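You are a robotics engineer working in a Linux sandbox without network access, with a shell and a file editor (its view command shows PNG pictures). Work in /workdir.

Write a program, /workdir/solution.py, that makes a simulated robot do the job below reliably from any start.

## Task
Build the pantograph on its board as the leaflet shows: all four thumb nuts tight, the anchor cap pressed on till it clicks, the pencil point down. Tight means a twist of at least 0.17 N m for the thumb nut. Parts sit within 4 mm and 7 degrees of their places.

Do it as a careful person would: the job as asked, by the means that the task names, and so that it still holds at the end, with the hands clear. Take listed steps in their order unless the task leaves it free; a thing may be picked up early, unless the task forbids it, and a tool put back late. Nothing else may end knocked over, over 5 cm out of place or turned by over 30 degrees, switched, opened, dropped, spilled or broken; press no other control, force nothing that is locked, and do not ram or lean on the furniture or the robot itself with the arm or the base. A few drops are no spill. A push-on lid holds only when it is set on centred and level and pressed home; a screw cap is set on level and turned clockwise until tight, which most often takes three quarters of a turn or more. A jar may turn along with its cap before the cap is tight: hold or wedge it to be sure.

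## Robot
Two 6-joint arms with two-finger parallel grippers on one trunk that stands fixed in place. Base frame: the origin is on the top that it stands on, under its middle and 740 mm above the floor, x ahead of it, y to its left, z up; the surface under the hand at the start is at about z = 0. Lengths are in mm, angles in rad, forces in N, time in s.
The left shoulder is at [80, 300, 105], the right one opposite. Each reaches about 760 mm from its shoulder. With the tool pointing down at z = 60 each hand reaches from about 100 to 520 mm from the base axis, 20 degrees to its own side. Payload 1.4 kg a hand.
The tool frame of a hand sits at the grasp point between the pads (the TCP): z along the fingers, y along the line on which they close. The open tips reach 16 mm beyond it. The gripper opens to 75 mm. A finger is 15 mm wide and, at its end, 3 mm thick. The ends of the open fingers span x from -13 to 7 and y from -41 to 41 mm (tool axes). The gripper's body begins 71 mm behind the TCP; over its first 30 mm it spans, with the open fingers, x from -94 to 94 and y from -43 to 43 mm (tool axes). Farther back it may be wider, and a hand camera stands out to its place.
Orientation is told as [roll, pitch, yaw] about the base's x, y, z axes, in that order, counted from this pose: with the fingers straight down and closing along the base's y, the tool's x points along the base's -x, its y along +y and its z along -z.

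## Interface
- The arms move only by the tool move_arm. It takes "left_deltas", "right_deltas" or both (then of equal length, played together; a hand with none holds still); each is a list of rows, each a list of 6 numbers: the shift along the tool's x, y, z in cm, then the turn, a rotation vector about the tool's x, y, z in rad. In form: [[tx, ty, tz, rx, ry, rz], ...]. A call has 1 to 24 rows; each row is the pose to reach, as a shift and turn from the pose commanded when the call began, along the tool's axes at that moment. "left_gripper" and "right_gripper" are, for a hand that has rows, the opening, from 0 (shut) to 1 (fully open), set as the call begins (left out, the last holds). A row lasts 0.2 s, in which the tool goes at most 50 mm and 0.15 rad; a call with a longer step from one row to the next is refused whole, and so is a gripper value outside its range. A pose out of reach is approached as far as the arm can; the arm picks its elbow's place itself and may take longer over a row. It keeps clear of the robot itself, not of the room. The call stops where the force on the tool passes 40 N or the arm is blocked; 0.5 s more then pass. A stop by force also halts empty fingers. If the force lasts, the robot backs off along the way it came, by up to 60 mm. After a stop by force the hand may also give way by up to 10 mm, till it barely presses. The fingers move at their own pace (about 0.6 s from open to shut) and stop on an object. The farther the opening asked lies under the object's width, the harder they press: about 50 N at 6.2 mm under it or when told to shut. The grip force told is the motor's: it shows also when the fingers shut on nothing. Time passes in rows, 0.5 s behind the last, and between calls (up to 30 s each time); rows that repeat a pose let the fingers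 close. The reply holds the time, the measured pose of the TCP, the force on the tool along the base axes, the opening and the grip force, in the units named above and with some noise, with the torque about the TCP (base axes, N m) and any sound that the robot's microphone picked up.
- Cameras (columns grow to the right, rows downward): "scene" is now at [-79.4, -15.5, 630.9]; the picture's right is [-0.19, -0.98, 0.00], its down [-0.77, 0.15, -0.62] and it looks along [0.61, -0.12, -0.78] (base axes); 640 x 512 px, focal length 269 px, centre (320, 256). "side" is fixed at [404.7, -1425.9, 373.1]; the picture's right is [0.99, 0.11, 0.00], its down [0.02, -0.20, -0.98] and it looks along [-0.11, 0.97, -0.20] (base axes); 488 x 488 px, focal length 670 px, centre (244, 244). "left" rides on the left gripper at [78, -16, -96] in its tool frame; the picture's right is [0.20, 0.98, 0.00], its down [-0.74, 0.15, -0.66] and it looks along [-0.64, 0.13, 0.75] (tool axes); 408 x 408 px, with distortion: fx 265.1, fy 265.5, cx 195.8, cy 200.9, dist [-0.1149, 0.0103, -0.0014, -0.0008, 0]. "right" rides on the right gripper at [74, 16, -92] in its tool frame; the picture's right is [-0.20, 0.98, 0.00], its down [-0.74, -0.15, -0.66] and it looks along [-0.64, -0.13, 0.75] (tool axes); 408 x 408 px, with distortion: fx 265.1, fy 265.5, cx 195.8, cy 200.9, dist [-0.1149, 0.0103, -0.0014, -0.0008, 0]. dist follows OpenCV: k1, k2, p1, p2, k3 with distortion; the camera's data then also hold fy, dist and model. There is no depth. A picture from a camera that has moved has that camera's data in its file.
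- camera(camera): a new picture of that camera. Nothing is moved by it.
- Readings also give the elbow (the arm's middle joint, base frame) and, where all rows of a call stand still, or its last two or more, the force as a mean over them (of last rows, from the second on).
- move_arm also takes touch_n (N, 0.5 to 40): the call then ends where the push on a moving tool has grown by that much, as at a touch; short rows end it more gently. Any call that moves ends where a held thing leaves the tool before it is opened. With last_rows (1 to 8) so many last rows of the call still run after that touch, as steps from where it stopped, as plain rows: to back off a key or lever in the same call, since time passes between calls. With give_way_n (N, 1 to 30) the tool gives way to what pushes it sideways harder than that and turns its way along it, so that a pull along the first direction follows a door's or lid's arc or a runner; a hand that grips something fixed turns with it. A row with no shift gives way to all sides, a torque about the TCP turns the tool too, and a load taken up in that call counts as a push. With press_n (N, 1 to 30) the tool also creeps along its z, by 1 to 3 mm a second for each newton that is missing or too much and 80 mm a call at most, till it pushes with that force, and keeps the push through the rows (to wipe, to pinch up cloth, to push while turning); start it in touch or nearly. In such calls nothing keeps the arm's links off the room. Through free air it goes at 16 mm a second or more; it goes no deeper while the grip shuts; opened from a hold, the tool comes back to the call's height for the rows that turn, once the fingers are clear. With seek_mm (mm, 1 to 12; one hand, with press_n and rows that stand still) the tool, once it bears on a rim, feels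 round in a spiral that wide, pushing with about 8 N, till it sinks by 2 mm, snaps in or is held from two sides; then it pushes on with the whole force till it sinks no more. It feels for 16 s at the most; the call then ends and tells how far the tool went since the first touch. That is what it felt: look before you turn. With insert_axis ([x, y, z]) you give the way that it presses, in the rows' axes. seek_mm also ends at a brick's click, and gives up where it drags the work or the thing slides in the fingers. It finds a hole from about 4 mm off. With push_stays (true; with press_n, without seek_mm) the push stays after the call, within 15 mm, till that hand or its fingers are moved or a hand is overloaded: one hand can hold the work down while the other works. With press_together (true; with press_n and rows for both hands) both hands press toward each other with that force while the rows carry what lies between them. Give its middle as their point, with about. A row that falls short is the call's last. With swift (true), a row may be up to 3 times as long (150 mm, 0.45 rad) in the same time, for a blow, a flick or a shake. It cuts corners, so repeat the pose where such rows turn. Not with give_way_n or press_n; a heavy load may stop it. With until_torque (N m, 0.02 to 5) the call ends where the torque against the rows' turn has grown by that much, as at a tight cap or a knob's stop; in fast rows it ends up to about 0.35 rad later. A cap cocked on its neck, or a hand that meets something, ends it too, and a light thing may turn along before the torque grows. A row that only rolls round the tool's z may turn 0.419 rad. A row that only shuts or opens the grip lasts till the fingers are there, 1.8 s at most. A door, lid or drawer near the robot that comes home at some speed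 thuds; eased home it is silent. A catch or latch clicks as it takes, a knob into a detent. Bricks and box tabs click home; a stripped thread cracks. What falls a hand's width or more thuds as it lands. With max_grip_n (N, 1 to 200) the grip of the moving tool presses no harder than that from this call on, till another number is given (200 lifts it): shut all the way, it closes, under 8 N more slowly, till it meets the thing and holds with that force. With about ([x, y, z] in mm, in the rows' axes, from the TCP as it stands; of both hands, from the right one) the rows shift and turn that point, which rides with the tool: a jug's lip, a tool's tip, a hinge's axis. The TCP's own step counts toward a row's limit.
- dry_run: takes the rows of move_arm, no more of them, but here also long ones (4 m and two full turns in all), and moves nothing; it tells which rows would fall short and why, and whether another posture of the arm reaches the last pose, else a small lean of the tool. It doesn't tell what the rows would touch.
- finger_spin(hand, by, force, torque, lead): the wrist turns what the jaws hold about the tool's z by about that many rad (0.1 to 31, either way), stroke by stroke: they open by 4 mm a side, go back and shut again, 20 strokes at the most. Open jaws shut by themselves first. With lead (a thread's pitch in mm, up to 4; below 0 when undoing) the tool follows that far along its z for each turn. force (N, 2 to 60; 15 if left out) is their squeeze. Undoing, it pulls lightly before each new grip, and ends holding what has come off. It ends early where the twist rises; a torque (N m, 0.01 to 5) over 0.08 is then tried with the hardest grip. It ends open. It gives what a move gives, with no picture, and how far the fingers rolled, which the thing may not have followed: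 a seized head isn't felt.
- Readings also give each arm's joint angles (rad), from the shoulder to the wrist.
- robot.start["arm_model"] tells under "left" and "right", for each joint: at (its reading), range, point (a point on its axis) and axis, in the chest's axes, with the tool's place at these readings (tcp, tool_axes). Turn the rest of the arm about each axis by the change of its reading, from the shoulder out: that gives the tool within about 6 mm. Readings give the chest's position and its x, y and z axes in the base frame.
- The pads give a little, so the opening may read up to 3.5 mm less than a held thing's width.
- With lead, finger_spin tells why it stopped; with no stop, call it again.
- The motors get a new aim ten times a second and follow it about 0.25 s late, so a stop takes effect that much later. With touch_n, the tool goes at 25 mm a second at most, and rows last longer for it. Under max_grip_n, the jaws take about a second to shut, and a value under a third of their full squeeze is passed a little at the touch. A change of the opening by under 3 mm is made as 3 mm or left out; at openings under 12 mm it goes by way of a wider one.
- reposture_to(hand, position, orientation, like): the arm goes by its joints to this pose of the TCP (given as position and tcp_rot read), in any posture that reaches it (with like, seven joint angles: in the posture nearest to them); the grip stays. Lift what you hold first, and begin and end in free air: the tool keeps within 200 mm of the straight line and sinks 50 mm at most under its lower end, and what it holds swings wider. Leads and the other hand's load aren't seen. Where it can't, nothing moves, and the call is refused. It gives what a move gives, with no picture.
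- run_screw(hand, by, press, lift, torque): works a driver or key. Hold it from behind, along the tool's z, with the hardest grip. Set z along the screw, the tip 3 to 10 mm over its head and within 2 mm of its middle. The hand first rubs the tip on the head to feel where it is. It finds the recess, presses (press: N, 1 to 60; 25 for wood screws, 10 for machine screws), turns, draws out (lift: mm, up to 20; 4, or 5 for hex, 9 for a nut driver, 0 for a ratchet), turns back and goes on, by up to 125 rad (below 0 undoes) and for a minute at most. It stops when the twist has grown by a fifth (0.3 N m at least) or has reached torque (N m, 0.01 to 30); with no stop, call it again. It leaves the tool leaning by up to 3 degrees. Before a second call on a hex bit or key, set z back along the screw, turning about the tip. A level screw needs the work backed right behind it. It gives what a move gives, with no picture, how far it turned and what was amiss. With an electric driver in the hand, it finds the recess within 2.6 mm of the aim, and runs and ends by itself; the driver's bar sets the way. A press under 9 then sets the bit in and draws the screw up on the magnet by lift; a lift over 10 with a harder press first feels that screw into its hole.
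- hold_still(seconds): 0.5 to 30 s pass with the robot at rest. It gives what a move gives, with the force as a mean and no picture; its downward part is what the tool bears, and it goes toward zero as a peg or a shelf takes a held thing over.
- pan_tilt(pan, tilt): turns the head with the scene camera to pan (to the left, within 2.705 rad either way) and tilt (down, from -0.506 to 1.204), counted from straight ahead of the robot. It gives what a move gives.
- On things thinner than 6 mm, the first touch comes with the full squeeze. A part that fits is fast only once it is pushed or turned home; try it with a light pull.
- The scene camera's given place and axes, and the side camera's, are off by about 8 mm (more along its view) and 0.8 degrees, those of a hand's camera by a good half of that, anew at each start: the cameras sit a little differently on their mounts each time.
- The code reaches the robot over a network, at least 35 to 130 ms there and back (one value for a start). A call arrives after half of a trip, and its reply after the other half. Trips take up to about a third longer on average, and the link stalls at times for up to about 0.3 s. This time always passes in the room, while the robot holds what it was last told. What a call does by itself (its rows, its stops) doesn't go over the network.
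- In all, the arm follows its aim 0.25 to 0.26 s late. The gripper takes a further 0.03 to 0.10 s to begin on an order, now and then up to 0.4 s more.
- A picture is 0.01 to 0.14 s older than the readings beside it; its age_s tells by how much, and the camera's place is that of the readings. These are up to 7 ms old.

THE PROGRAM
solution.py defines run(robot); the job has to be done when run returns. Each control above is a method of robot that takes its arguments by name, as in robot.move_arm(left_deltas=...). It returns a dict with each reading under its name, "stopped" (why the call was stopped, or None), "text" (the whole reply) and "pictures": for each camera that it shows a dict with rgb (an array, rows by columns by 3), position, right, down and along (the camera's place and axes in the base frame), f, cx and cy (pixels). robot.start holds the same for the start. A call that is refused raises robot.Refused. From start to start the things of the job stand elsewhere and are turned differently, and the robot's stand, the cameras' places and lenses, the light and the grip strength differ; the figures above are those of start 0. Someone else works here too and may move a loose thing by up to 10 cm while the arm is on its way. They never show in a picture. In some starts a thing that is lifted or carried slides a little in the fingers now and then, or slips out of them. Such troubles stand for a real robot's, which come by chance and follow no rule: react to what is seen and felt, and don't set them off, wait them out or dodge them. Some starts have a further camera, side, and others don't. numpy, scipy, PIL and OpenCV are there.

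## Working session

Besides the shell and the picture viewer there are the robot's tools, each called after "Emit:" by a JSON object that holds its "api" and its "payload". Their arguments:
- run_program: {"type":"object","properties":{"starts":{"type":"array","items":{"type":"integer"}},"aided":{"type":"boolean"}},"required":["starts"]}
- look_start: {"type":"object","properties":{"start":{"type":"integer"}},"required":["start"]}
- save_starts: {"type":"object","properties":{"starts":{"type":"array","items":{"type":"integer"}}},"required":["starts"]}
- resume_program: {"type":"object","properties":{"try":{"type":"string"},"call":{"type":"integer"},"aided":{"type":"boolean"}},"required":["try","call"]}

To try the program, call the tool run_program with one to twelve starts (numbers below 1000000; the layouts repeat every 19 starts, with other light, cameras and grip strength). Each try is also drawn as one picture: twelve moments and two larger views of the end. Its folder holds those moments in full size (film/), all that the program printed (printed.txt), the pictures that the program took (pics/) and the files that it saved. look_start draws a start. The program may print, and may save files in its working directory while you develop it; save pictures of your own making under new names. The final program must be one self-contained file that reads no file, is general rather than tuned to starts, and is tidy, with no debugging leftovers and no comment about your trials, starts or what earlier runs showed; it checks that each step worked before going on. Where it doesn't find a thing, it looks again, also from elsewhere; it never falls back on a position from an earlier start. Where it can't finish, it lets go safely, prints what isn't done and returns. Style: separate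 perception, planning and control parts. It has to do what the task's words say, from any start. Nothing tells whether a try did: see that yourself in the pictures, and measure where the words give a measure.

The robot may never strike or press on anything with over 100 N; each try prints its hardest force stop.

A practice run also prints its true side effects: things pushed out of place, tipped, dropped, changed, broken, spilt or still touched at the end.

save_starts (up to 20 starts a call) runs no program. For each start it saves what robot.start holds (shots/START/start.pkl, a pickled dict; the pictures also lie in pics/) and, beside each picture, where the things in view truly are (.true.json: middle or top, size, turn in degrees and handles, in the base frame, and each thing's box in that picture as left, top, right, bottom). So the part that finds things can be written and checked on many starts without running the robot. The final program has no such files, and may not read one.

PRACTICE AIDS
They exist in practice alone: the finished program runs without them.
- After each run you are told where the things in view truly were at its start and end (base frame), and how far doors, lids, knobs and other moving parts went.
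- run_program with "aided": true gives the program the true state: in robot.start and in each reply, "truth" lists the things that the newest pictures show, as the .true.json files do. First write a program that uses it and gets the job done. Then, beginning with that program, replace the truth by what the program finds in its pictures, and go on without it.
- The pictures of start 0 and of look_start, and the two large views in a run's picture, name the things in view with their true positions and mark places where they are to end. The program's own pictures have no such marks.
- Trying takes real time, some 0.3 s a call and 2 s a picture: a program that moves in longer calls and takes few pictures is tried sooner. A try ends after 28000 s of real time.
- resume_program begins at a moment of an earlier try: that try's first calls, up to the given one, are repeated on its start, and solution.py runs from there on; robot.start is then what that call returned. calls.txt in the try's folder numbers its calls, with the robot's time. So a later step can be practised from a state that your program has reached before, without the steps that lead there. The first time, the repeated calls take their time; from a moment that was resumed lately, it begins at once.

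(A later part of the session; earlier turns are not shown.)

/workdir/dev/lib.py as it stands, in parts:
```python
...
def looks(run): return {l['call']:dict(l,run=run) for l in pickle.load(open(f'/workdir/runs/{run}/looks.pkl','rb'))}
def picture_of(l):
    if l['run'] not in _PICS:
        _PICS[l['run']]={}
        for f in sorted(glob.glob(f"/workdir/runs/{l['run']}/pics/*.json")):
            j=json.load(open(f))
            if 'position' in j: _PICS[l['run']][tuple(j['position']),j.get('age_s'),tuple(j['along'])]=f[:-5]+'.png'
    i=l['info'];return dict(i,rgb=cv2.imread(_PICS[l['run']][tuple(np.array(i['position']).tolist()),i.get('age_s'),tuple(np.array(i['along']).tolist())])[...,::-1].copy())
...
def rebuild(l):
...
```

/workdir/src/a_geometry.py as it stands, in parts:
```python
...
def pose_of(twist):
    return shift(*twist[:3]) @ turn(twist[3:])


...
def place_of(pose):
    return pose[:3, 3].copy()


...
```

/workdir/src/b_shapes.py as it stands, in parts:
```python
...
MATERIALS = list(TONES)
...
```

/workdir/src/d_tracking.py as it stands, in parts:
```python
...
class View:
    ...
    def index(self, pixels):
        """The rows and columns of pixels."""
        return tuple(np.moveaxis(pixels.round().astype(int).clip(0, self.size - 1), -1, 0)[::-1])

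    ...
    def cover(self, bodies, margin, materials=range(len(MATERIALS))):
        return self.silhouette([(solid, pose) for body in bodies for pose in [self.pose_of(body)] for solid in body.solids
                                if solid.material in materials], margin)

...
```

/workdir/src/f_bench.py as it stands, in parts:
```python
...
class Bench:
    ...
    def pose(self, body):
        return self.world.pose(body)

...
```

```bash
cd /workdir; cat src/j_job.py
```

```text
# ======================================================================================================
# The job: the leaflet's steps in their order
# ======================================================================================================

LOWER_LEVEL, UPPER_LEVEL = SEAT, SEAT + BAR_THICKNESS
STUD_TOP = POCKET_FLOOR + PIVOT_HEIGHT
ATTEMPTS = 7
MISHAPS = (Setback, ArithmeticError, LookupError, ValueError)


class Seat:
    """Where a part belongs on the board, and the part once it is there. mouth is the height at which it begins to go
    in, and rest how far over its place it may stop while it is held. tolerance tells how well it has to be
    lined up and play how loosely it sits. guide is another seat with a point of its part, which this one follows."""

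    def __init__(self, name, label, place, mouth, tolerance, play, rest=0.0, guide=None):
        self.name, self.label, self.place, self.entry = name, label, place, mouth - place[2, 3]
        self.tolerance, self.play, self.rest, self.guide = np.array(tolerance), spread(*play), rest, guide
        self.part, self.transfer, self.trial, self.done = None, None, np.eye(4), False

    def pose(self, bench):
        pose = bench.pose(bench.board) @ self.place
        if self.guide:
            seat, point = self.guide
            pose[:2, 3] = carry(bench.pose(seat.part), point)[:2]
        return pose @ self.trial


def leaflet_steps():
    def bar(name, first, second, level):
        (x, y), (dx, dy) = np.add(SITES[first], SITES[second]) / 2, np.subtract(SITES[second], SITES[first])
        return Seat(name, f'the {name} from the {first} to the {second} place', shift(x, y, level) @ turn(Z * np.arctan2(dy, dx)),
                    STUD_TOP, (0.4, 0.4, 1.5, 0.012, 0.012, 0.005), (0.6, 0.6, 0.3, 0.01, 0.005, 0.006))

    pivots = {site: Seat('tracer pivot' if site == 'tracer' else 'black pivot', f'the pivot in the {site} pocket',
                         shift(*SITES[site], POCKET_FLOOR), BOARD_TOP,
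                         (0.35, 0.35, 1.5, 0.02, 0.02, 0.015), (0.4, 0.4, 0.2, 0.012, 0.012, 0.03), 2) for site in JOINT_SITES}
    bars = [bar('plain long bar', 'anchor', 'top', LOWER_LEVEL), bar('short bar', 'tracer', 'right', LOWER_LEVEL),
            bar('socket bar', 'top', 'pencil', UPPER_LEVEL), bar('short bar', 'left', 'tracer', UPPER_LEVEL)]
    exact = (0.35, 0.35, 1.5, 0.015, 0.015, 0.2)
    nuts = [Seat('thumb nut', f'the thumb nut on the {site} pivot', shift(*SITES[site], UPPER_LEVEL + BAR_THICKNESS), STUD_TOP,
                 exact, (0.6, 0.6, 1, 0.02, 0.02, 0), 6, (pivots[site], Z * PIVOT_HEIGHT)) for site in JOINT_SITES]
    cap = Seat('anchor cap', 'the anchor cap', shift(*SITES['anchor'], UPPER_LEVEL), ANCHOR_TOP, exact,
               (0.4, 0.4, 0.5, 0.02, 0.02, 0), 4)
    pencil = Seat('pencil', 'the pencil in its socket', shift(*SITES['pencil'], BOARD_TOP), UPPER_LEVEL + 22,
                  (0.6, 0.6, 1.5, 0.015, 0.015, 0.2), (2, 2, 1.5, 0.05, 0.05, 0), 2, (bars[2], X * BAR_PITCH))
    return [*pivots.values(), *bars, *nuts, cap, pencil]


def prepare(bench, attempt):
    """Finds the things, and lets each hand learn its arm's errors over the board nearest to it."""
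    for hand in bench.hands:
        if not hand.parked:
            hand.glide(shift(0, 0, max(150 - hand.tool[2, 3], 0)) @ hand.tool, STEADY)
    overview(bench)
    for hand in bench.hands:
        board = bench.board_near(arm_base(hand.name) + 250 * X)
        for _ in view_twice(bench, place_of(board.pose) + Z * PINE_TOP, 115 + 10 * attempt, [hand]):
            bench.look(hand)
            bench.find_parts()


def fetch(bench, seat, attempt):
    """Takes a part for the seat. It is pushed clear first where it cannot be taken as it lies, and set down on the way
    where it has to change hands or be turned over. One that is found in the seat stays there."""
    parts = sorted((part for part in bench.loose() if part.name == seat.name), key=lambda part: not part.known)
    part = parts[attempt // 2 % len(parts)]
    for _ in range(9):
        locate(bench, part)
        if sits_in(bench, part, seat) and (part.name != 'anchor cap' or caught(bench, part)):
            return build_in(bench, part, seat)
        transfer = plan_transfer(bench, part, seat, min(attempt, 2))
        if transfer is None:
            push_clear(bench, part, 1 + attempt)
            continue
        seat.transfer = transfer
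        take(bench, part, transfer)
        if transfer.final:
            return
        set_down(bench, transfer.hand, transfer.target)
        checkpoint(bench)  # DEV
    raise Setback(f'the {part.name} could not be brought to its place')


def fit_in(bench, seat, attempt):
    """Puts a part in its seat. A nut is given its first turn and the cap is pressed home before they are let go."""
    if seat.transfer and seat.transfer.hand.held and not seat.transfer.final:
        set_down(bench, seat.transfer.hand, seat.transfer.target)
    if not any(hand.held for hand in bench.hands):
        fetch(bench, seat, attempt)
    if seat.part:
        return
    hand, part = seat.transfer.hand, seat.transfer.hand.held
    insert(bench, hand, seat, seat.transfer.target)
    if seat.name == 'thumb nut':
        with contextlib.suppress(Setback):
            twist(hand, bench.middle(part), sweep_of(bench, hand), 0.14, SNUG_TORQUE)
    if seat.name == 'anchor cap' and not hand.press(place_of(part.pose), np.arange(6, 47, 5)):
        raise Setback('the anchor cap has not clicked')
    leave_seated(bench, hand, seat)
    checkpoint(bench)  # DEV


def carry_out(bench, seat, attempt):
    if seat.part is None:
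        fit_in(bench, seat, attempt)
    if seat.name == 'thumb nut':
        tighten(bench, seat)
    seat.done = True
    tell('DONE', seat.label[4:], attempt)  # DEV


def free_hand(bench, hand, anyhow):
    """Gets a hand clear after a setback. What it holds is set down if it will stay as it is set, or anyhow."""
    part = hand.held
    if part and not holds(hand, part.kind):
        hand.held = None
        bench.forget(part)
    if hand.held and caught(bench, part):
        if anyhow:
            let_go(bench, hand)
    elif hand.held:
        hand.glide(shift(0, 0, 30) @ hand.tool)
        stop = plan_stop(bench, hand, anyhow)
        if stop is not None:
            set_down(bench, hand, stop)
    elif not hand.parked:
        hand.relax(hand.width + PLAY_TO_GRIP if hand.squeeze > 5 else None, rows=2)
        hand.glide(hand.tool @ shift(0, 0, -30), STEADY)


def persist(bench, step):
    """Tries a step again and again, with the hands freed in between; the step is told how many attempts have failed."""
    for attempt in range(ATTEMPTS):
        try:
            if bench.astray:
                overview(bench)
            return step(attempt)
        except MISHAPS as mishap:
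            log_mishap(mishap)  # DEV
            if attempt == ATTEMPTS - 1:
                raise
            for hand in bench.hands:
                with contextlib.suppress(*MISHAPS):
                    free_hand(bench, hand, False)


def work(bench, steps):
    for seat in steps:
        if not seat.done:
            persist(bench, functools.partial(carry_out, bench, seat))
            checkpoint(bench)  # DEV


def withdraw(bench):
    """Lets go of whatever is held, and takes both hands away from the work."""
    for hand in bench.hands:
        for _ in range(3):
            with contextlib.suppress(*MISHAPS):
                if hand.held or hand.squeeze > 5:
                    free_hand(bench, hand, True)
                if not hand.held:
                    park(hand)


def review(bench, steps):
    """Takes a last look from the head; a step whose part is missing from its place is not done after all."""
    with contextlib.suppress(*MISHAPS):
        bench.survey()
        for seat in steps:
            say('review', seat.label, seat.done and likeness(bench.view, Colours(bench.view).unexplained(seat.part), seat.part, bench.view.pose_of(seat.part)))  # DEV
            seat.done = seat.done and bench.shows(seat.part)


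def run(robot):
    robot = Counting(robot)  # DEV
    bench, steps = Bench(robot), leaflet_steps()
    bench.steps = steps  # DEV
    try:
        persist(bench, functools.partial(prepare, bench))
        checkpoint(bench)  # DEV
        work(bench, steps)
    except MISHAPS as mishap:
        print(f'Stopped: {mishap}.')
    withdraw(bench)
    review(bench, steps)
    checkpoint(bench)  # DEV
    for seat in steps:
        if not seat.done:
            print(f'Not done: {seat.label}.')
```

```bash
cd /workdir; cp -r src old/src_ctx11
cd dev; ls; cat o.py; cat lib.py; ./lg 039_64 0 9999 'offset|line up|twist|nut \[|proof|gripped' 170 | grep -n -i -E "mishap|no longer|DONE|Stopped" | head -40
```

```text
__pycache__
b1.py
b2.py
b3.py
c1.py
c2.py
c3.py
c4.py
c5.py
c6.py
c7.py
c8.py
e1.py
e2.py
e3.py
e4.py
ed.py
hooks.py
insp.py
k.py
kin0.py
lg
lib.py
m1.py
m2.py
m3.py
m4.py
n1.py
n2.py
n3.py
n4.py
n5.py
n6.py
n7.py
n8.py
n9.py
o.py
p1.py
p2.py
p3.py
p4.py
p5.py
p6.py
p7.py
plot.py
q1.py
q2.py
q3.py
q4.py
q5.py
q6.py
q7.py
q8.py
r1.py
r2.py
r3.py
s1.py
s2.py
s3.py
s4.py
s5.py
s6.py
t.py
t1.py
t2.py
t3.py
t4.py
t5.py
t6.py
t7.py
t8.py
t9.py
tr.py
tri.py
v.py
v1.py
z.py
# o.py RUN call call ... [RUN call ...] : overlays side by side
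import cv2,numpy as np,sys,glob
ims=[];size=int(sys.argv[1]) if sys.argv[1].isdigit() and '_' not in sys.argv[1] else 600
for a in sys.argv[1+sys.argv[1].isdigit():]:
    if '_' in a: run=a if 'start' in a else a.replace('_','_start');continue
    im=cv2.imread(f'/workdir/runs/{run}/o{int(a):04d}.jpg');im=cv2.resize(im,(size,size),interpolation=cv2.INTER_AREA);cv2.putText(im,run+' '+a,(3,15),0,.5,(0,0,255),1);ims.append(im)
c=min(len(ims),1800//size)
while len(ims)%c: ims.append(ims[0]*0)
cv2.imwrite('/workdir/tmp/s.png',np.vstack([np.hstack(ims[k:k+c]) for k in range(0,len(ims),c)]))
import glob,pickle,sys,time
for f in sorted(glob.glob('/workdir/src/[a-y]_*.py')): exec(compile(open(f).read(),f,'exec'))
np.set_printoptions(precision=2,suppress=True,linewidth=200)
def cam_pose(c):
    T=shift(*c['position']);R=np.array([c['right'],c['down'],c['along']]).T;u,_,vt=np.linalg.svd(R);T[:3,:3]=u@vt;return T
def draw(view,items,scale=2,rot=True,gamma=.8):
    im=(255*(((view.image-10)/255).clip(0,1))**gamma).astype(np.uint8)[...,::-1]
    im=cv2.resize(im,None,fx=scale,fy=scale,interpolation=cv2.INTER_CUBIC)
    for body,pose in items:
        o=Outline(view,body,pose)
        if len(o.points)<1: continue
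        seen,found,off,n=o.measure(pose,2);px=o.trace(pose)[0]
        for p,s,f,d in zip(px,seen,found,off):
            if s: cv2.circle(im,tuple((((p+.5)*scale-.5)*8).round().astype(int).tolist()),8,(0,255,0) if f and abs(d)<.9 else (0,0,255),-1,shift=3)
    return im[::-1,::-1].copy() if rot and im.shape[0]==im.shape[1] else im
def grid(ims,cols,out='/workdir/tmp/s.png'):
    H=max(i.shape[0] for i in ims);W=max(i.shape[1] for i in ims);rows=(len(ims)+cols-1)//cols
    S=np.zeros((rows*H,cols*W,3),np.uint8)
    for k,i in enumerate(ims): S[k//cols*H:k//cols*H+i.shape[0],k%cols*W:k%cols*W+i.shape[1]]=i
    cv2.imwrite(out,S)
def label(im,t): cv2.putText(im,t,(3,13),0,.45,(0,0,255),1);return im
class ShapeStats:
    """per-solid shift and stretch (mm at the solid's rim) that the pictures ask for; the pose per picture is free within cov"""
    def __init__(s): s.d={}
    def add(s,view,body,pose,cov,reach=3,key=None,skip_resting=True):
        o=Outline(view,body,pose)
        if len(o.points)<6: return
        seen,found,off,n=o.measure(pose,reach);M=np.einsum('ni,nij->nj',n,o.motion(pose));ns=len(body.solids)
        A=np.zeros((len(off),ns*6))
        for i,so in enumerate(o.dev[0]):
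            k=body.solids.index(so);half=np.maximum(np.ptp(so.vertices,axis=0)/2,1e-3)
            A[i,6*k:6*k+3]=M[i,:3];A[i,6*k+3:6*k+6]=M[i,:3]*(o.points[i]-so.middle)/half
            if so.flat: A[i,6*k+2]=A[i,6*k+5]=0
        ok=found&~(o.dev[1]&skip_resting)
        s.d.setdefault(key or body.name,(body,[]))[1].append((A[ok],M[ok],off[ok],cov))
    def report(s):
        for name,(body,L) in s.d.items():
            x=np.zeros(L[0][0].shape[1]);ps=[np.zeros(6) for _ in L]
            for sc in(2,1,.7,.5,.5):
                H=np.eye(len(x))*4;g=np.zeros(len(x));rs=[];st=[]
                for (A,M,off,cov),p in zip(L,ps):
                    r=off-A@x-M@p;w=1/(1+(r/sc)**2)/.5**2;rs.append(r)
                    Hi=np.linalg.inv(M.T@(M*w[:,None])+np.linalg.inv(cov+np.eye(6)*1e-10));Bm=A.T@(M*w[:,None])
                    H+=A.T@(A*w[:,None])-Bm@Hi@Bm.T;g+=A.T@(w*off)-Bm@Hi@(M.T@(w*off));st.append((Hi,w))
                x=np.linalg.solve(H,g);ps=[Hi@(M.T@(w*(off-A@x))) for (A,M,off,cov),(Hi,w) in zip(L,st)]
            AA=np.vstack([l[0] for l in L]);r=np.concatenate(rs);print(name,len(L),'pictures')
            for k,so in enumerate(body.solids):
                m=np.abs(AA[:,6*k:6*k+3]).sum(1)>0
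                if m.sum()>10: print('  ',k,MATERIALS[so.material],so.middle.round(1),'n',m.sum(),'shift',x[6*k:6*k+3],'grow',x[6*k+3:6*k+6],'mad %.2f'%np.median(np.abs(r[m])))
exec(compile(open('/workdir/dev/hooks.py').read(),'hooks','exec'))
import json
def load_state(path): return _load(path)
def _load(path):
    u=_U(open(path,'rb'));u.robot=None;return u.load()[0]
def load_pic(run,call,cam):
    f=glob.glob(f'/workdir/runs/{run}/pics/*{call:03d}_{cam}.png')[0];p=json.load(open(f[:-4]+'.json'));p['rgb']=cv2.imread(f)[...,::-1].copy();return p
_PICS={}
def looks(run): return {l['call']:dict(l,run=run) for l in pickle.load(open(f'/workdir/runs/{run}/looks.pkl','rb'))}
def picture_of(l):
    if l['run'] not in _PICS:
        _PICS[l['run']]={}
        for f in sorted(glob.glob(f"/workdir/runs/{l['run']}/pics/*.json")):
            j=json.load(open(f))
            if 'position' in j: _PICS[l['run']][tuple(j['position']),j.get('age_s'),tuple(j['along'])]=f[:-5]+'.png'
    i=l['info'];return dict(i,rgb=cv2.imread(_PICS[l['run']][tuple(np.array(i['position']).tolist()),i.get('age_s'),tuple(np.array(i['along']).tolist())])[...,::-1].copy())
def solids_for(name,k,state):
    if name=='finger': state['f']=-state.get('f',-1);return finger_solids(state['f'])
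    if name in KINDS: return KINDS[name].solids
    f={'palm':palm_solids,'pantograph board':board_solids,'bar board':rack_solids,'pivot board':tray_solids,'stand':stand_solids,'leaflet':leaflet_solids}.get(name)
    return f() if f else []
_SOL={}
def rebuild(l):
    W=World();st={}
    for k,(n,p,par) in enumerate(l['bodies']):
        if (n,k) not in _SOL: _SOL[n,k]=solids_for(n,k,st)
        W.add(n,_SOL[n,k],None,p)
    for b,(n,p,par) in zip(W.bodies,l['bodies']):
        if par is not None and p is not None: b.parent=W.bodies[par];b.pose=inverse(l['bodies'][par][1])@p
    return W,View(W,W.bodies[l['cam']],picture_of(l))
58: 119.8 c57 DONE pivot in the left pocket 0
88: 166.8 c91 DONE pivot in the top pocket 0
117: 213.5 c125 DONE pivot in the right pocket 0
144: 263.6 c156 DONE pivot in the tracer pocket 0
179: 339.0 c207 DONE plain long bar from the anchor to the top place 0
209: 394.3 c245 DONE short bar from the tracer to the right place 0
221: 414.7 c254 SETBACK the socket bar is no longer where it was
232: 439.7 c265 SETBACK the socket bar is no longer where it was
241: 460.7 c274 SETBACK the socket bar is no longer where it was
250: 482.6 c283 SETBACK the socket bar is no longer where it was
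261: 508.5 c294 SETBACK the socket bar is no longer where it was
270: 530.1 c303 SETBACK the socket bar is no longer where it was
281: 555.2 c314 SETBACK the socket bar is no longer where it was
```

View /workdir/tmp/s.png

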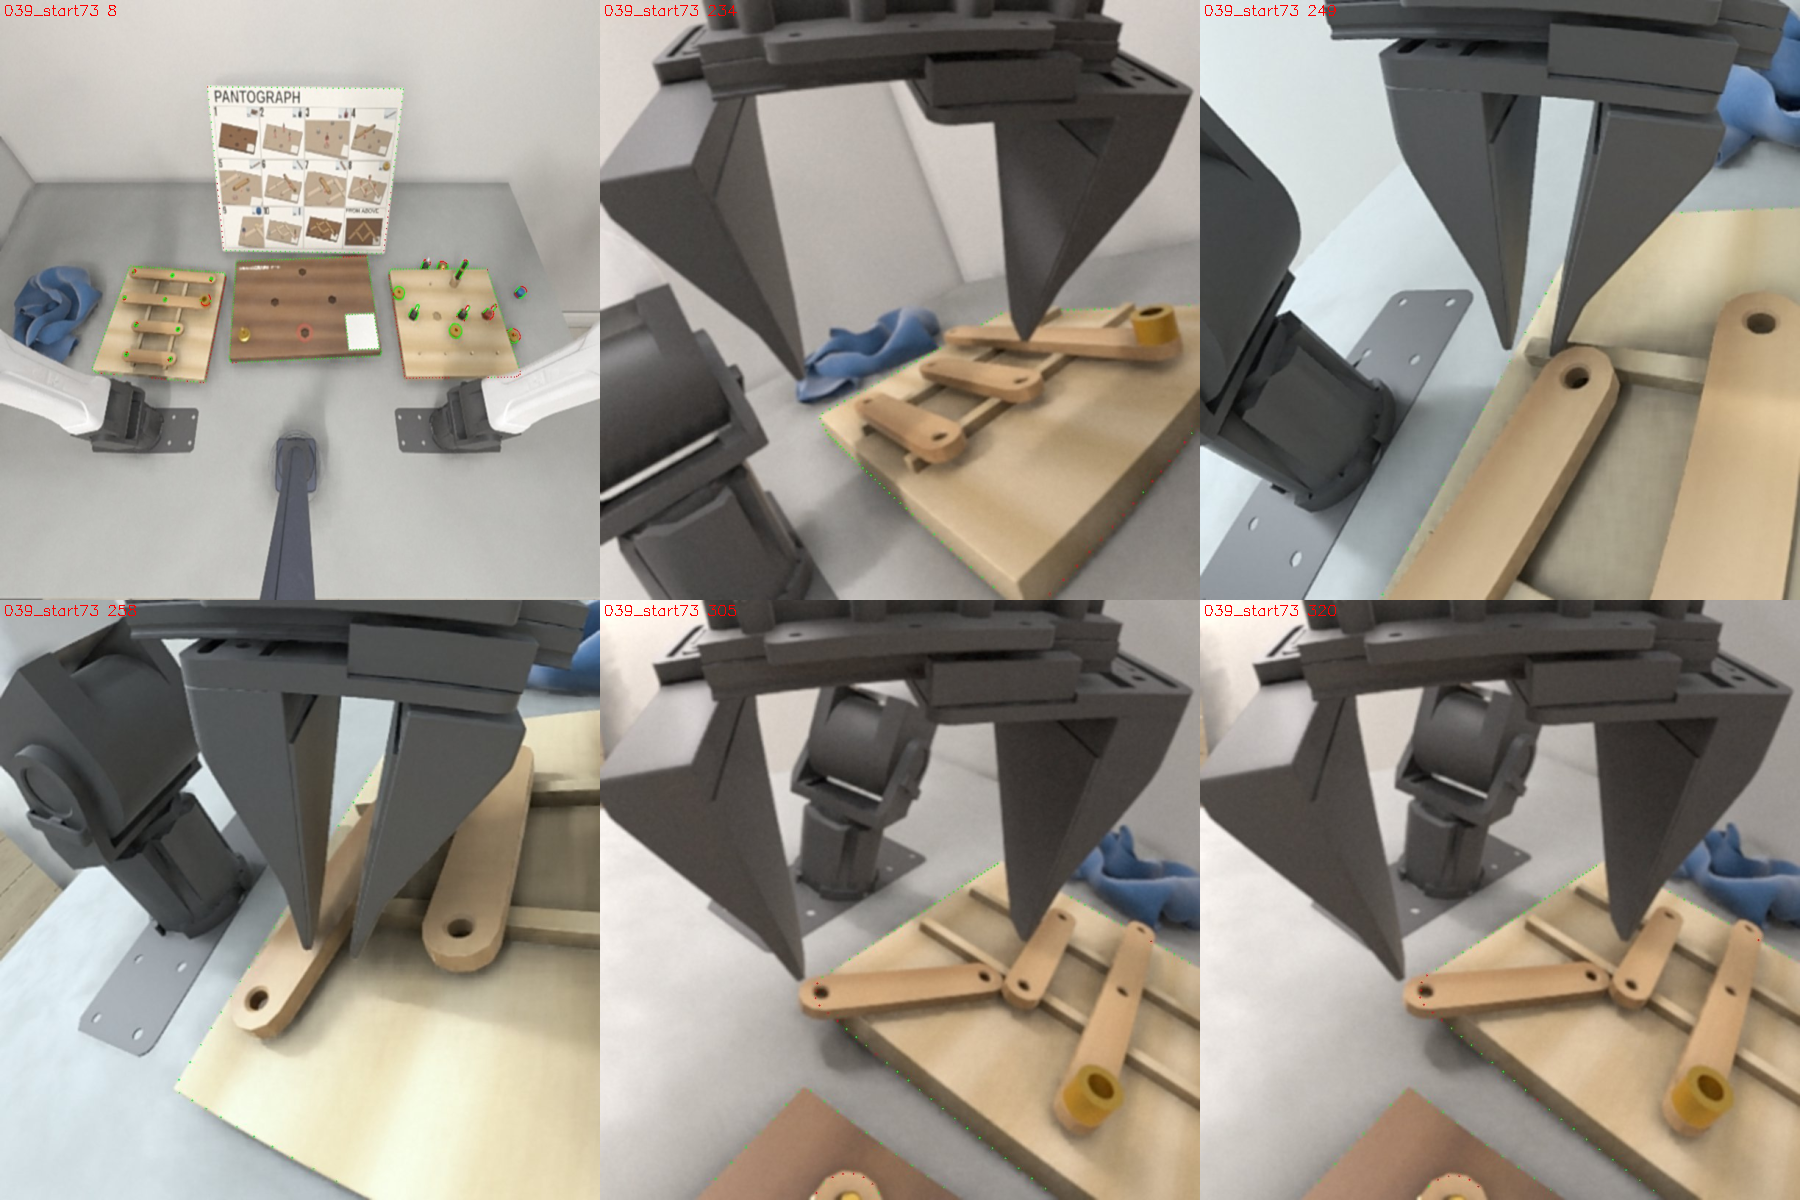

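```bash
cd /workdir/dev; cat hooks.py | head -120; ./lg 039_64 394 445 'xxx' 220
```

```text
# ---------------------------------------------------------------- development hooks
import pickle, sys, time, os
np.set_printoptions(precision=2, suppress=True, linewidth=200)
DEV = dict(t=0.0, n=0, fits=[], calls=0, moves=[], draw=True, t0=time.process_time())
def say(*a):
    with open('log.txt', 'a') as f: print('%6.1f c%d' % (DEV['t'], DEV['calls']), *a, file=f)
def tell(*a):
    say(*a); print('%.0f' % DEV['t'], *a, flush=True)
class Counting:
    def __init__(s, robot): s.r = robot; s.start = robot.start; s.Refused = robot.Refused
    def __getattr__(s, name):
        f = getattr(s.r, name)
        def call(**k):
            o = f(**k); DEV['calls'] += 1
            if 't' in o: DEV['t'] = o['t']
            if 'truth' in o: DEV['truth'] = o['truth']
            DEV['last'] = o
            return o
        return call
def log_move(hand, before, chunk):
    DEV['moves'].append((DEV['t'], hand.name, before[0], before[1], np.array(chunk), hand.joints.copy(), np.r_[hand.reply[hand.name + '_contact_force'], hand.reply[hand.name + '_torque']]))
    if hand.reply['stopped']: say('STOPPED', hand.reply['stopped'])
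def log_fit(view, body, pose, cov, fit):
    DEV['fits'].append((body, pose, cov, fit))
def overlay(view, items, scale=2):
    im = (255 * (((view.image - 10) / 255).clip(0, 1)) ** .8).astype(np.uint8)[..., ::-1]
    im = cv2.resize(im, None, fx=scale, fy=scale, interpolation=cv2.INTER_CUBIC)
    for body, pose in items:
        o = Outline(view, body, pose)
        if len(o.points) < 1: continue
        seen, found, off, n = o.measure(pose, 2); px = o.trace(pose)[0]
        for p, s, f, d in zip(px, seen, found, off):
            if s: cv2.circle(im, tuple((((p + .5) * scale - .5) * 8).round().astype(int).tolist()), 6, (0, 255, 0) if f and abs(d) < .9 else (0, 0, 255), -1, shift=3)
    return im[::-1, ::-1].copy() if im.shape[0] == im.shape[1] else im
def log_look(bench, hand):
    DEV['n'] += 1
    txt = []; view = bench.view
    W = bench.world; ix = W.bodies.index
    DEV.setdefault('looks', []).append(dict(call=DEV['calls'], info=view.info, cam=ix(view.camera), hand=hand and hand.name, tool=hand and hand.tool, held=hand and hand.held and ix(hand.held),
        bodies=[(b.name, W.pose(b) if b.known else None, ix(b.parent) if isinstance(b.parent, Body) else None) for b in W.bodies],
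        fits=[(ix(b), p, c, f.pose, f.support, f.expected) for b, p, c, f in DEV['fits']], truth=DEV.get('truth')))
    for body, pose, cov, fit in DEV['fits']:
        if fit.expected > 8:
            d = twist_of(inverse(pose) @ fit.pose)
            txt.append('%s%s %.0f q%.2f d%.1f/%.0f' % ('' if fit.good else '!', body.name.replace('pantograph ', '').replace(' ', '_'), fit.expected, fit.quality, np.linalg.norm(d[:3]), 1000 * np.linalg.norm(d[3:])))
    shown = list(dict.fromkeys([f[0] for f in DEV['fits'] if f[0].known] + ([] if hand else [p for p in bench.parts if p.known])))
    DEV['fits'] = []
    say('  look %d %s:' % (DEV['calls'], hand.name[0] if hand else 's'), '; '.join(txt))
    if DEV['draw']:
        cv2.imwrite('o%04d.jpg' % DEV['calls'], overlay(view, [(b, view.pose_of(b)) for b in shown]), [cv2.IMWRITE_JPEG_QUALITY, 85])
def log_guesses(bench, guesses):
    say('  guesses', len(guesses), guesses and guesses[0].part.kind.is_bar and guesses[0].ends, ' | '.join('%.2f %s%.0f z%.0f %s' % (g.score, 'S' if g.steady else 'u', tilt_of(g.pose) / DEG, carry(g.pose, g.part.kind.skin)[:, 2].min(), g.dev) for g in guesses[:4]).replace('np.float64', ''))
TRUE_NAME = {'black pivot': 'pivot', 'pencil': 'thick pencil'}
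def truth_of(bench, part, truth=None):
    """the nearest true thing of this kind, and its offset from the estimate (relative to the nearest board seen)"""
    tr = truth or DEV.get('truth', []); c = [t for t in tr if t['name'] == TRUE_NAME.get(part.name, part.name)]
    if not c or not part.known: return None
    sk = carry(bench.pose(part), part.kind.skin); mid = (sk.min(0) + sk.max(0)) / 2
    bs = [(b, t) for b in bench.boards for t in tr if t['name'] == b.name]
    if bs:
        b, t = min(bs, key=lambda bt: apart(place_of(bt[0].pose), mid))
        mid = carry(shift(*t['centre'][:2], 0) @ turn(Z * t['yaw'] * DEG) @ inverse(b.pose), mid)
    t = min(c, key=lambda t: apart(t['centre'], mid))
    return 'true-est %s low %.1f/%.1f tilt %s/%.0f' % ((np.array(t['centre'][:2]) - mid[:2]).round(1), t['foot_top_z'][0], sk[:, 2].min(), t['tilt'], tilt_of(bench.pose(part)) / DEG)
def true_offsets(name, site):
    tr = DEV.get('truth', []); b = [t for t in tr if t['name'] == 'pantograph board']
    if not b: return None
    B = shift(*b[0]['centre'][:2], 0) @ turn(Z * b[0]['yaw'] * DEG); p = carry(B, [*SITES[site], 0])
    c = [t for t in tr if t['name'] == TRUE_NAME.get(name, name)]
    if not c: return None
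    t = min(c, key=lambda t: np.linalg.norm(np.array(t['centre'][:2]) - p[:2]))
    return 'true off %s z %s tilt %s yaw %s board %s %s' % ((np.array(t['centre'][:2]) - p[:2]).round(1), t['foot_top_z'], t['tilt'], t['yaw'] - b[0]['yaw'], b[0]['centre'][:2], b[0]['yaw'])
class _P(pickle.Pickler):
    def persistent_id(s, o):
        if isinstance(o, Counting): return ('robot',)
        if isinstance(o, type) and globals().get(o.__name__) is o and o.__module__ == __name__: return ('class', o.__name__)
class _U(pickle.Unpickler):
    def persistent_load(s, p): return s.robot if p[0] == 'robot' else globals()[p[1]]
def checkpoint(state):
    with open('state%d.pkl' % DEV['calls'], 'wb') as f: _P(f).dump((state, DEV['calls'], DEV['t']))
    pickle.dump(DEV['moves'], open('moves.pkl', 'wb')); pickle.dump(DEV.get('looks'), open('looks.pkl', 'wb'))
    say('CHECKPOINT', DEV['calls'], 'cpu %.0f' % (time.process_time() - DEV['t0']))
def restore(robot, path):
    u = _U(open(path, 'rb')); u.robot = robot; state, DEV['calls'], DEV['t'] = u.load()
    bench = state if isinstance(state, Bench) else state.bench
    for p in bench.parts: p.solids = KINDS[p.name].solids
    bench.board.solids, bench.rack.solids, bench.tray.solids = board_solids(), rack_solids(), tray_solids()
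    for h in bench.hands:
        h.palm.solids = palm_solids()
        for f, s in zip(h.fingers, (1, -1)): f.solids = finger_solids(s)
    return state
def probe(bench, hand, nut):
    if not os.path.exists('/workdir/tmp/probe'): return
    path = hand.arc(hand.tool, bench.middle(nut), -4 * DEG, 0.035); aims = hand.leading(path); q = hand.joints[5]; hand.send(aims + aims[-1:] * 2)
    tell('PROBE Tz', hand.reply[hand.name + '_torque'][2], 'lag %.0f turned %.1f' % ((hand.aim - hand.joints)[5] * 1e3, (hand.joints[5] - q) / DEG))

import traceback
def log_mishap(m):
    if not isinstance(m, Setback): tell(traceback.format_exc()[-700:])
    tell('SETBACK', str(m)[:110])
 394.3 c245 look 245 l: board 113 q0.92 d0.4/1; !pivot_board 10 q0.75 d0.5/1; !black_pivot 8 q0.68 d0.2/2; black_pivot 9 q0.82 d0.1/1; plain_long_bar 62 q0.92 d0.6/3; short_bar 72 q0.82 d0.8/6
 394.3 c245 SEATED short bar [ 0.21 0.65 -0.12 -3.54 2.28 -0.31] true-est [ 0.7 -0.2] low 29.0/28.7 tilt 0/0
 394.3 c245 CHECKPOINT 245 cpu 53
 394.3 c245 DONE short bar from the tracer to the right place 0
 394.3 c245 CHECKPOINT 245 cpu 53
 400.1 c248 look 248 l: bar_board 64 q0.98 d0.4/2
 400.1 c248 guesses 4 [1. 0. 1. 0.] 1.00 S0 z25 [((0.95), 0.92)] | 0.93 u3 z24 [((0.95), 0.91)] | 0.23 S0 z26 [((0.4), -0.07)] | 0.15 u5 z20 [((0.41), -0.11)]
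 406.9 c250 look 250 l: bar_board 79 q0.99 d0.6/2
 406.9 c250 guesses 4 [2. 1. 2. 0.] 0.97 S0 z25 [((0.95), 0.92), ((0.93), 0.85)] | 0.90 u3 z24 [((0.95), 0.91), ((0.89), 0.86)] | 0.20 S0 z26 [((0.4), -0.07), ((0.4), -0.17)] | 0.15 u10 z13 [((0.41), -0.11), ((0.36), -0.
 410.0 c252 look 252 l: board 38 q0.97 d0.4/2; bar_board 48 q0.95 d0.5/1
 410.0 c252 guesses 4 [2. 2. 2. 1.] 0.93 S0 z25 [((0.95), 0.92), ((0.93), 0.85), ((0.83), 0.71)] | 0.86 u3 z25 [((0.95), 0.91), ((0.89), 0.86), ((0.83), 0.71)] | 0.21 u9 z12 [((0.41), -0.11), ((0.36), -0.08), ((0.2), 0.4
 410.0 c252 ADOPTED socket bar true-est [-0.2 -0.5] low 26.0/26.0 tilt 0/0
 410.0 c252 PLAN socket bar cost 6.2 take 2.3 direct 6.2 left final grip [50.84 0. 15.43] lean -20 q [ 0.23 0.18 0.51 -0.54 -0.33 1.31] [-0.86 0.87 -0.61 -0.19 -0.36 1.52]
 414.7 c254 look 254 l: socket_bar 26 q0.87 d1.3/16; bar_board 73 q0.99 d1.1/4
 414.7 c254 drift 0.0
 414.7 c254 SETBACK the socket bar is no longer where it was
 422.1 c258 look 258 l: !socket_bar 39 q0.43 d0.6/11; !socket_bar 39 q0.43 d0.6/11; !socket_bar 42 q0.45 d0.4/53; bar_board 85 q0.97 d0.7/2
 422.1 c258 guesses 4 [1. 1. 0. 0.] 0.95 S0 z25 [((0.95), 0.84)] | 0.90 u3 z24 [((0.96), 0.84)] | 0.21 S0 z26 [((0.44), -0.14)] | 0.16 u8 z12 [((0.48), -0.15)]
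 428.6 c260 look 260 l: bar_board 65 q0.98 d0.2/1
 428.6 c260 guesses 4 [2. 1. 1. 0.] 0.98 S0 z25 [((0.95), 0.84), ((0.97), 0.93)] | 0.92 u3 z25 [((0.96), 0.84), ((0.97), 0.92)] | 0.20 S0 z26 [((0.44), -0.14), ((0.38), -0.12)] | 0.14 u8 z12 [((0.48), -0.15), ((0.38), -0
 431.4 c262 look 262 l: bar_board 48 q0.98 d0.4/2; board 61 q0.94 d0.3/0
 431.4 c262 guesses 4 [2. 2. 1. 1.] 0.97 S0 z26 [((0.95), 0.84), ((0.97), 0.93), ((0.95), 0.83)] | 0.91 u2 z25 [((0.96), 0.84), ((0.97), 0.92), ((0.93), 0.83)] | 0.33 S1 z25 [((0.44), -0.14), ((0.38), -0.12), ((0.35), 0.
 431.4 c262 ADOPTED socket bar true-est [ 0.2 -0.6] low 26.0/26.0 tilt 0/0
 431.4 c262 PLAN socket bar cost 7.2 take 3.3 direct 7.2 left final grip [50.84 0. 15.43] lean -20 q [ 0.23 0.18 0.51 -0.54 -0.33 1.32] [-0.87 0.87 -0.61 -0.19 -0.35 1.52]
 439.7 c265 look 265 l: socket_bar 26 q0.95 d0.6/6; bar_board 73 q0.99 d0.4/2
 439.7 c265 drift 0.0
 439.7 c265 SETBACK the socket bar is no longer where it was
```

```bash
cd /workdir/dev; ./lg 039_67 0 9999 'xxx' 200 | grep -B3 SETBACK | cut -c1-200 | head -40; python3 o.py 600 039_64 254 265 314 039_67 $(./lg 039_67 0 9999 'xxx' 200 | grep SETBACK | head -3 | awk '{print substr($2,2)}')
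```

```text
1770.7 c916 PLAN thumb nut cost 31.6 take 8.0 direct inf right relay grip [-4.69 0. -7.05] lean -138 q [-0.93 0.47 0.46 -0.35 0.55 -0.7 ] [ 1.28 -0.26 0.93 -1.14 0.16 0.23]
1778.9 c918 look 918 r: thumb_nut 42 q0.83 d0.4/162; pivot_board 24 q0.84 d0.3/1
1778.9 c918 drift 0.0
1778.9 c918 SETBACK the thumb nut is no longer where it was
--
1792.9 c924 PLAN thumb nut cost 33.6 take 8.3 direct inf right relay grip [-4.69 0. -7.05] lean -138 q [-0.86 0.55 0.34 -0.25 0.48 -0.57] [ 1.35 -0.18 0.87 -1.09 -0.25 -0.52]
1802.5 c926 look 926 r: thumb_nut 40 q0.88 d0.3/109; pivot_board 20 q0.81 d0.4/1
1802.5 c926 drift 0.0
1802.5 c926 SETBACK the thumb nut is no longer where it was
--
1816.8 c932 PLAN thumb nut cost 32.7 take 9.0 direct inf right relay grip [-4.69 0. -7.05] lean -138 q [-0.93 0.46 0.48 -0.36 0.56 -0.71] [ 1.15 -0.21 0.9 -1.13 0.22 0.35]
1826.9 c934 look 934 r: thumb_nut 41 q0.97 d0.3/254; pivot_board 24 q0.83 d0.1/1
1826.9 c934 drift 0.0
1826.9 c934 SETBACK the thumb nut is no longer where it was
--
1850.7 c943 drift 0.0
1853.3 c945 look 945 r: !thumb_nut 42 q0.31 d0.9/7; !thumb_nut 42 q0.31 d0.9/7; !thumb_nut 42 q0.31 d1.0/7; pivot_board 23 q0.83 d0.2/1; !thumb_nut 44 q0.28 d1.2/2; !thumb_nut 44 q0.28 d1.2/2; !thumb_
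1853.3 c945 drift 0.0
1853.3 c945 SETBACK the thumb nut is no longer where it was
```

View /workdir/tmp/s.png

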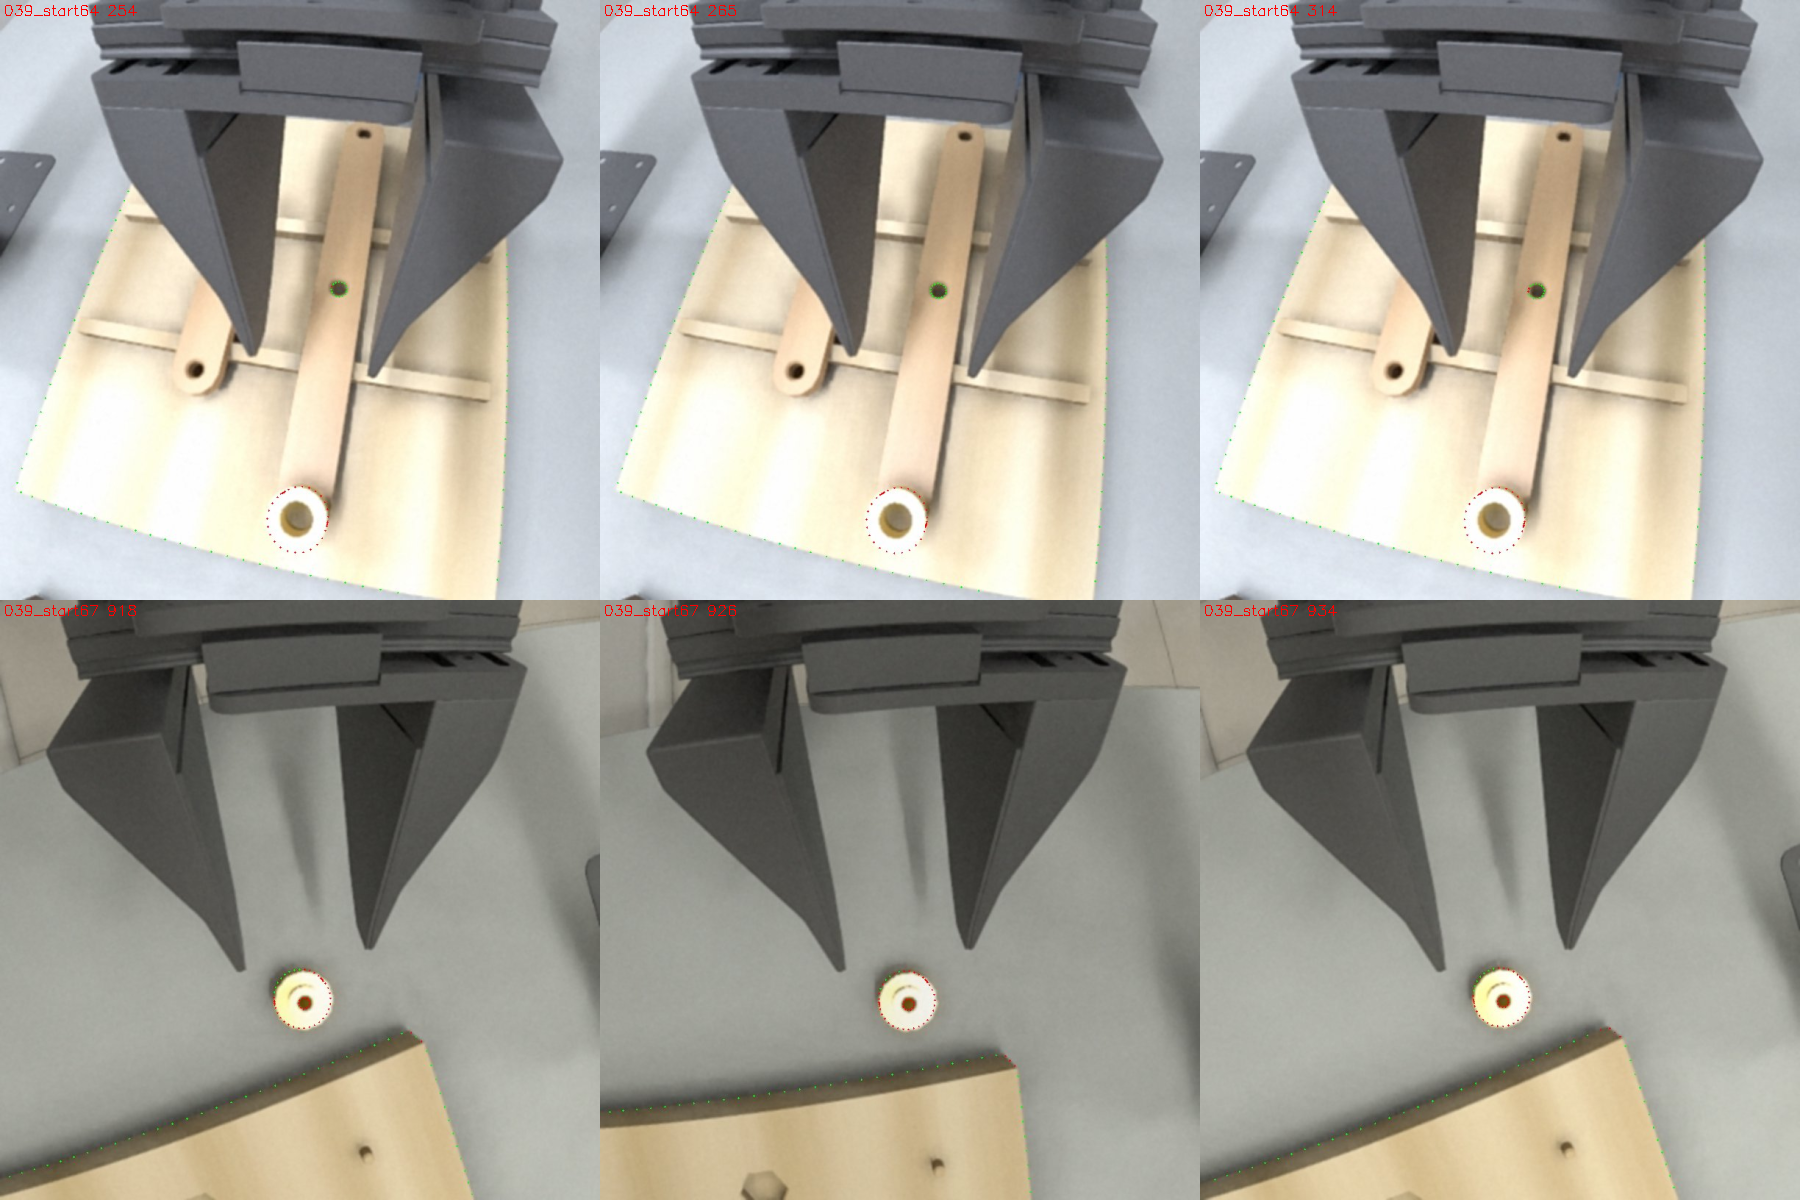

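```bash
cd /workdir/dev; nproc; free -g | head -2; cat > g1.py <<'E'
# glare statistics: blown share of brass in the looks
from lib import *
from multiprocessing import Pool
def one(run):
    out=[]
    for call,l in looks(run).items():
        if not l['hand']: continue
        try: pic=picture_of(l)
        except KeyError: continue
        rgb=pic['rgb'];bl=(rgb[...,0]>=248)&(rgb[...,1]>=240)
        if bl.sum()<30: continue
        W,v=rebuild(l)
        for k,b in enumerate(W.bodies):
            if b.known and b.name in('thumb nut','socket bar') and np.linalg.norm(place_of(v.pose_of(b)))<260:
                m=v.cover([b],0,[MATERIALS.index('brass')])&~v.hidden
                if m.sum()>150 and bl[m].mean()>.15:
                    f=[(round(s/(e+1),2),int(e)) for i,p,c,fp,s,e in l['fits'] if i==k]
                    out.append((call,b.name[:3],'H' if l['held']==k else 'z%.0f'%W.pose(b)[2,3],round(bl[m].mean(),2),f[-1:]))
    return run,out
runs=sorted(os.path.basename(r) for r in glob.glob('/workdir/runs/03[79]_start*'))
res=Pool(6).map(one,runs,1)
pickle.dump(res,open('/workdir/tmp/glare.pkl','wb'))
for run,out in res: print(run,len(out),' '.join('%d:%s:%s:%.2f:%s'%(c,n,h,b,f[0][0] if f else '-') for c,n,h,b,f in out[:14]))
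E
time python3 g1.py
```

```text
2
               total        used        free      shared  buff/cache   available
Mem:               3           0           3           0           0           3
037_start12 1 102:thu:z0:0.16:-
037_start14 16 20:thu:z18:0.47:- 54:thu:z18:0.35:- 470:thu:z18:0.65:- 1014:soc:z36:0.15:0.81 1016:soc:z36:0.15:0.85 1038:soc:z36:0.19:0.9 1048:soc:z37:0.20:0.89 1059:soc:z37:0.16:0.91 1070:soc:z37:0.16:0.92 1094:soc:z37:0.20:0.93 1106:soc:z37:0.20:0.9 1127:soc:z37:0.19:0.89 1139:soc:z37:0.18:0.89 1151:soc:z37:0.19:0.94
037_start17 6 76:thu:z18:0.47:- 78:thu:z18:0.45:- 80:thu:z18:0.47:- 82:thu:z18:0.46:- 86:thu:z18:0.25:- 108:thu:z18:0.62:-
037_start2 2 85:thu:z18:0.48:- 994:thu:z12:0.17:0.73
037_start5 4 26:thu:z18:0.27:- 893:soc:z37:0.80:0.82 938:soc:z36:0.53:0.66 997:soc:z36:0.78:0.75
037_start9 5 183:soc:z26:0.57:- 187:soc:z26:0.19:- 821:soc:z37:0.36:0.78 825:soc:z37:0.38:0.76 827:soc:z37:0.34:0.74
039_start57 17 20:thu:z18:0.65:- 96:thu:z0:0.27:- 538:soc:z37:0.25:0.69 540:soc:z37:0.26:0.2 568:thu:z45:0.88:0.0 582:thu:z45:0.77:0.0 595:thu:z45:0.89:0.0 620:thu:z45:0.89:0.0 631:thu:z45:0.89:0.0 658:thu:z45:0.91:0.0 669:thu:z45:0.93:0.0 680:thu:z45:0.87:0.0 702:thu:z45:0.94:0.0 736:thu:z14:0.47:0.3
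039_start58 6 86:thu:z18:0.30:- 88:thu:z18:0.78:- 90:thu:z18:0.78:- 97:thu:z18:0.65:- 198:soc:z26:0.29:- 292:soc:H:0.19:0.8
039_start61 0 
039_start63 19 92:thu:z0:0.58:- 297:soc:z-0:0.27:0.98 312:soc:H:0.17:0.85 327:soc:z37:0.21:0.97 765:thu:z14:0.47:0.67 768:thu:z15:0.31:0.53 770:thu:z15:0.35:0.58 790:thu:z25:0.18:- 806:soc:z36:0.17:0.8 814:soc:z36:0.28:0.84 826:soc:z36:0.18:0.83 836:soc:z36:0.25:0.84 856:soc:z37:0.24:0.82 866:soc:z37:0.25:0.85
039_start64 11 16:thu:z18:0.50:- 18:thu:z18:0.57:- 60:thu:z18:0.56:- 62:thu:z18:0.73:- 254:soc:z26:0.64:0.87 265:soc:z26:0.62:0.95 274:soc:z26:0.62:0.96 283:soc:z26:0.61:0.95 294:soc:z26:0.61:0.92 303:soc:z26:0.55:0.96 314:soc:z26:0.64:0.76
039_start65 18 18:thu:z18:0.43:- 20:thu:z18:0.65:- 22:thu:z18:0.20:- 68:thu:z18:0.76:- 75:thu:z0:0.16:- 83:thu:z0:0.17:- 286:soc:z26:0.43:- 288:soc:z26:0.21:- 446:thu:z0:0.86:- 450:thu:z0:0.61:- 452:thu:z0:0.22:- 734:thu:z45:0.21:0.79 930:thu:z14:0.25:0.88 932:thu:z14:0.74:0.9
039_start67 23 174:soc:z26:0.42:- 376:thu:z51:0.36:0.49 578:thu:z45:0.55:0.57 590:thu:z45:0.25:0.64 601:thu:z45:0.45:0.63 612:thu:z45:0.53:0.59 623:thu:z45:0.51:0.48 635:thu:z45:0.54:0.65 646:thu:z45:0.53:0.64 658:thu:z45:0.48:0.77 672:thu:z45:0.53:0.78 683:thu:z45:0.47:0.76 694:thu:z45:0.52:0.76 707:thu:z45:0.16:0.7
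039_start68 3 182:soc:z26:0.22:- 191:soc:z26:0.17:- 298:soc:z37:0.16:0.93
039_start70 11 104:thu:z18:0.64:- 267:soc:z26:0.28:0.94 269:soc:z26:0.26:0.7 271:soc:z26:0.54:0.62 292:soc:z26:0.22:0.69 307:soc:H:0.19:0.87 309:soc:H:0.16:0.89 313:soc:H:0.21:0.83 317:soc:H:0.15:0.82 319:soc:H:0.16:0.82 323:soc:z37:0.27:0.88
039_start72 16 20:thu:z18:0.74:- 26:thu:z18:0.69:- 142:thu:z18:0.73:- 201:thu:z18:0.19:- 240:soc:z26:0.30:- 681:thu:z45:0.31:0.85 890:soc:z37:0.36:0.5 892:soc:z37:0.32:0.41 895:soc:z37:0.18:0.43 897:soc:z37:0.21:0.45 901:soc:z37:0.29:0.46 1007:soc:z37:0.17:0.82 1041:soc:z37:0.29:0.84 1052:soc:z37:0.30:0.86
039_start73 5 190:soc:z26:0.18:- 199:soc:z26:0.19:- 458:soc:z26:0.62:0.94 460:soc:z26:0.59:0.55 463:soc:z26:0.43:0.59
039_start75 27 19:thu:z18:0.31:- 90:thu:z18:0.59:- 266:soc:z26:0.50:0.84 268:soc:z26:0.53:0.7 272:soc:z26:0.20:0.7 276:soc:H:0.48:0.61 279:soc:H:0.33:0.71 281:soc:H:0.45:0.71 286:soc:H:0.47:0.73 293:soc:H:0.17:0.74 295:soc:H:0.15:0.75 301:soc:H:0.51:0.59 303:soc:H:0.50:0.59 762:soc:z37:0.24:0.87
real	0m49.936s
user	1m29.513s
sys	0m3.954s
```

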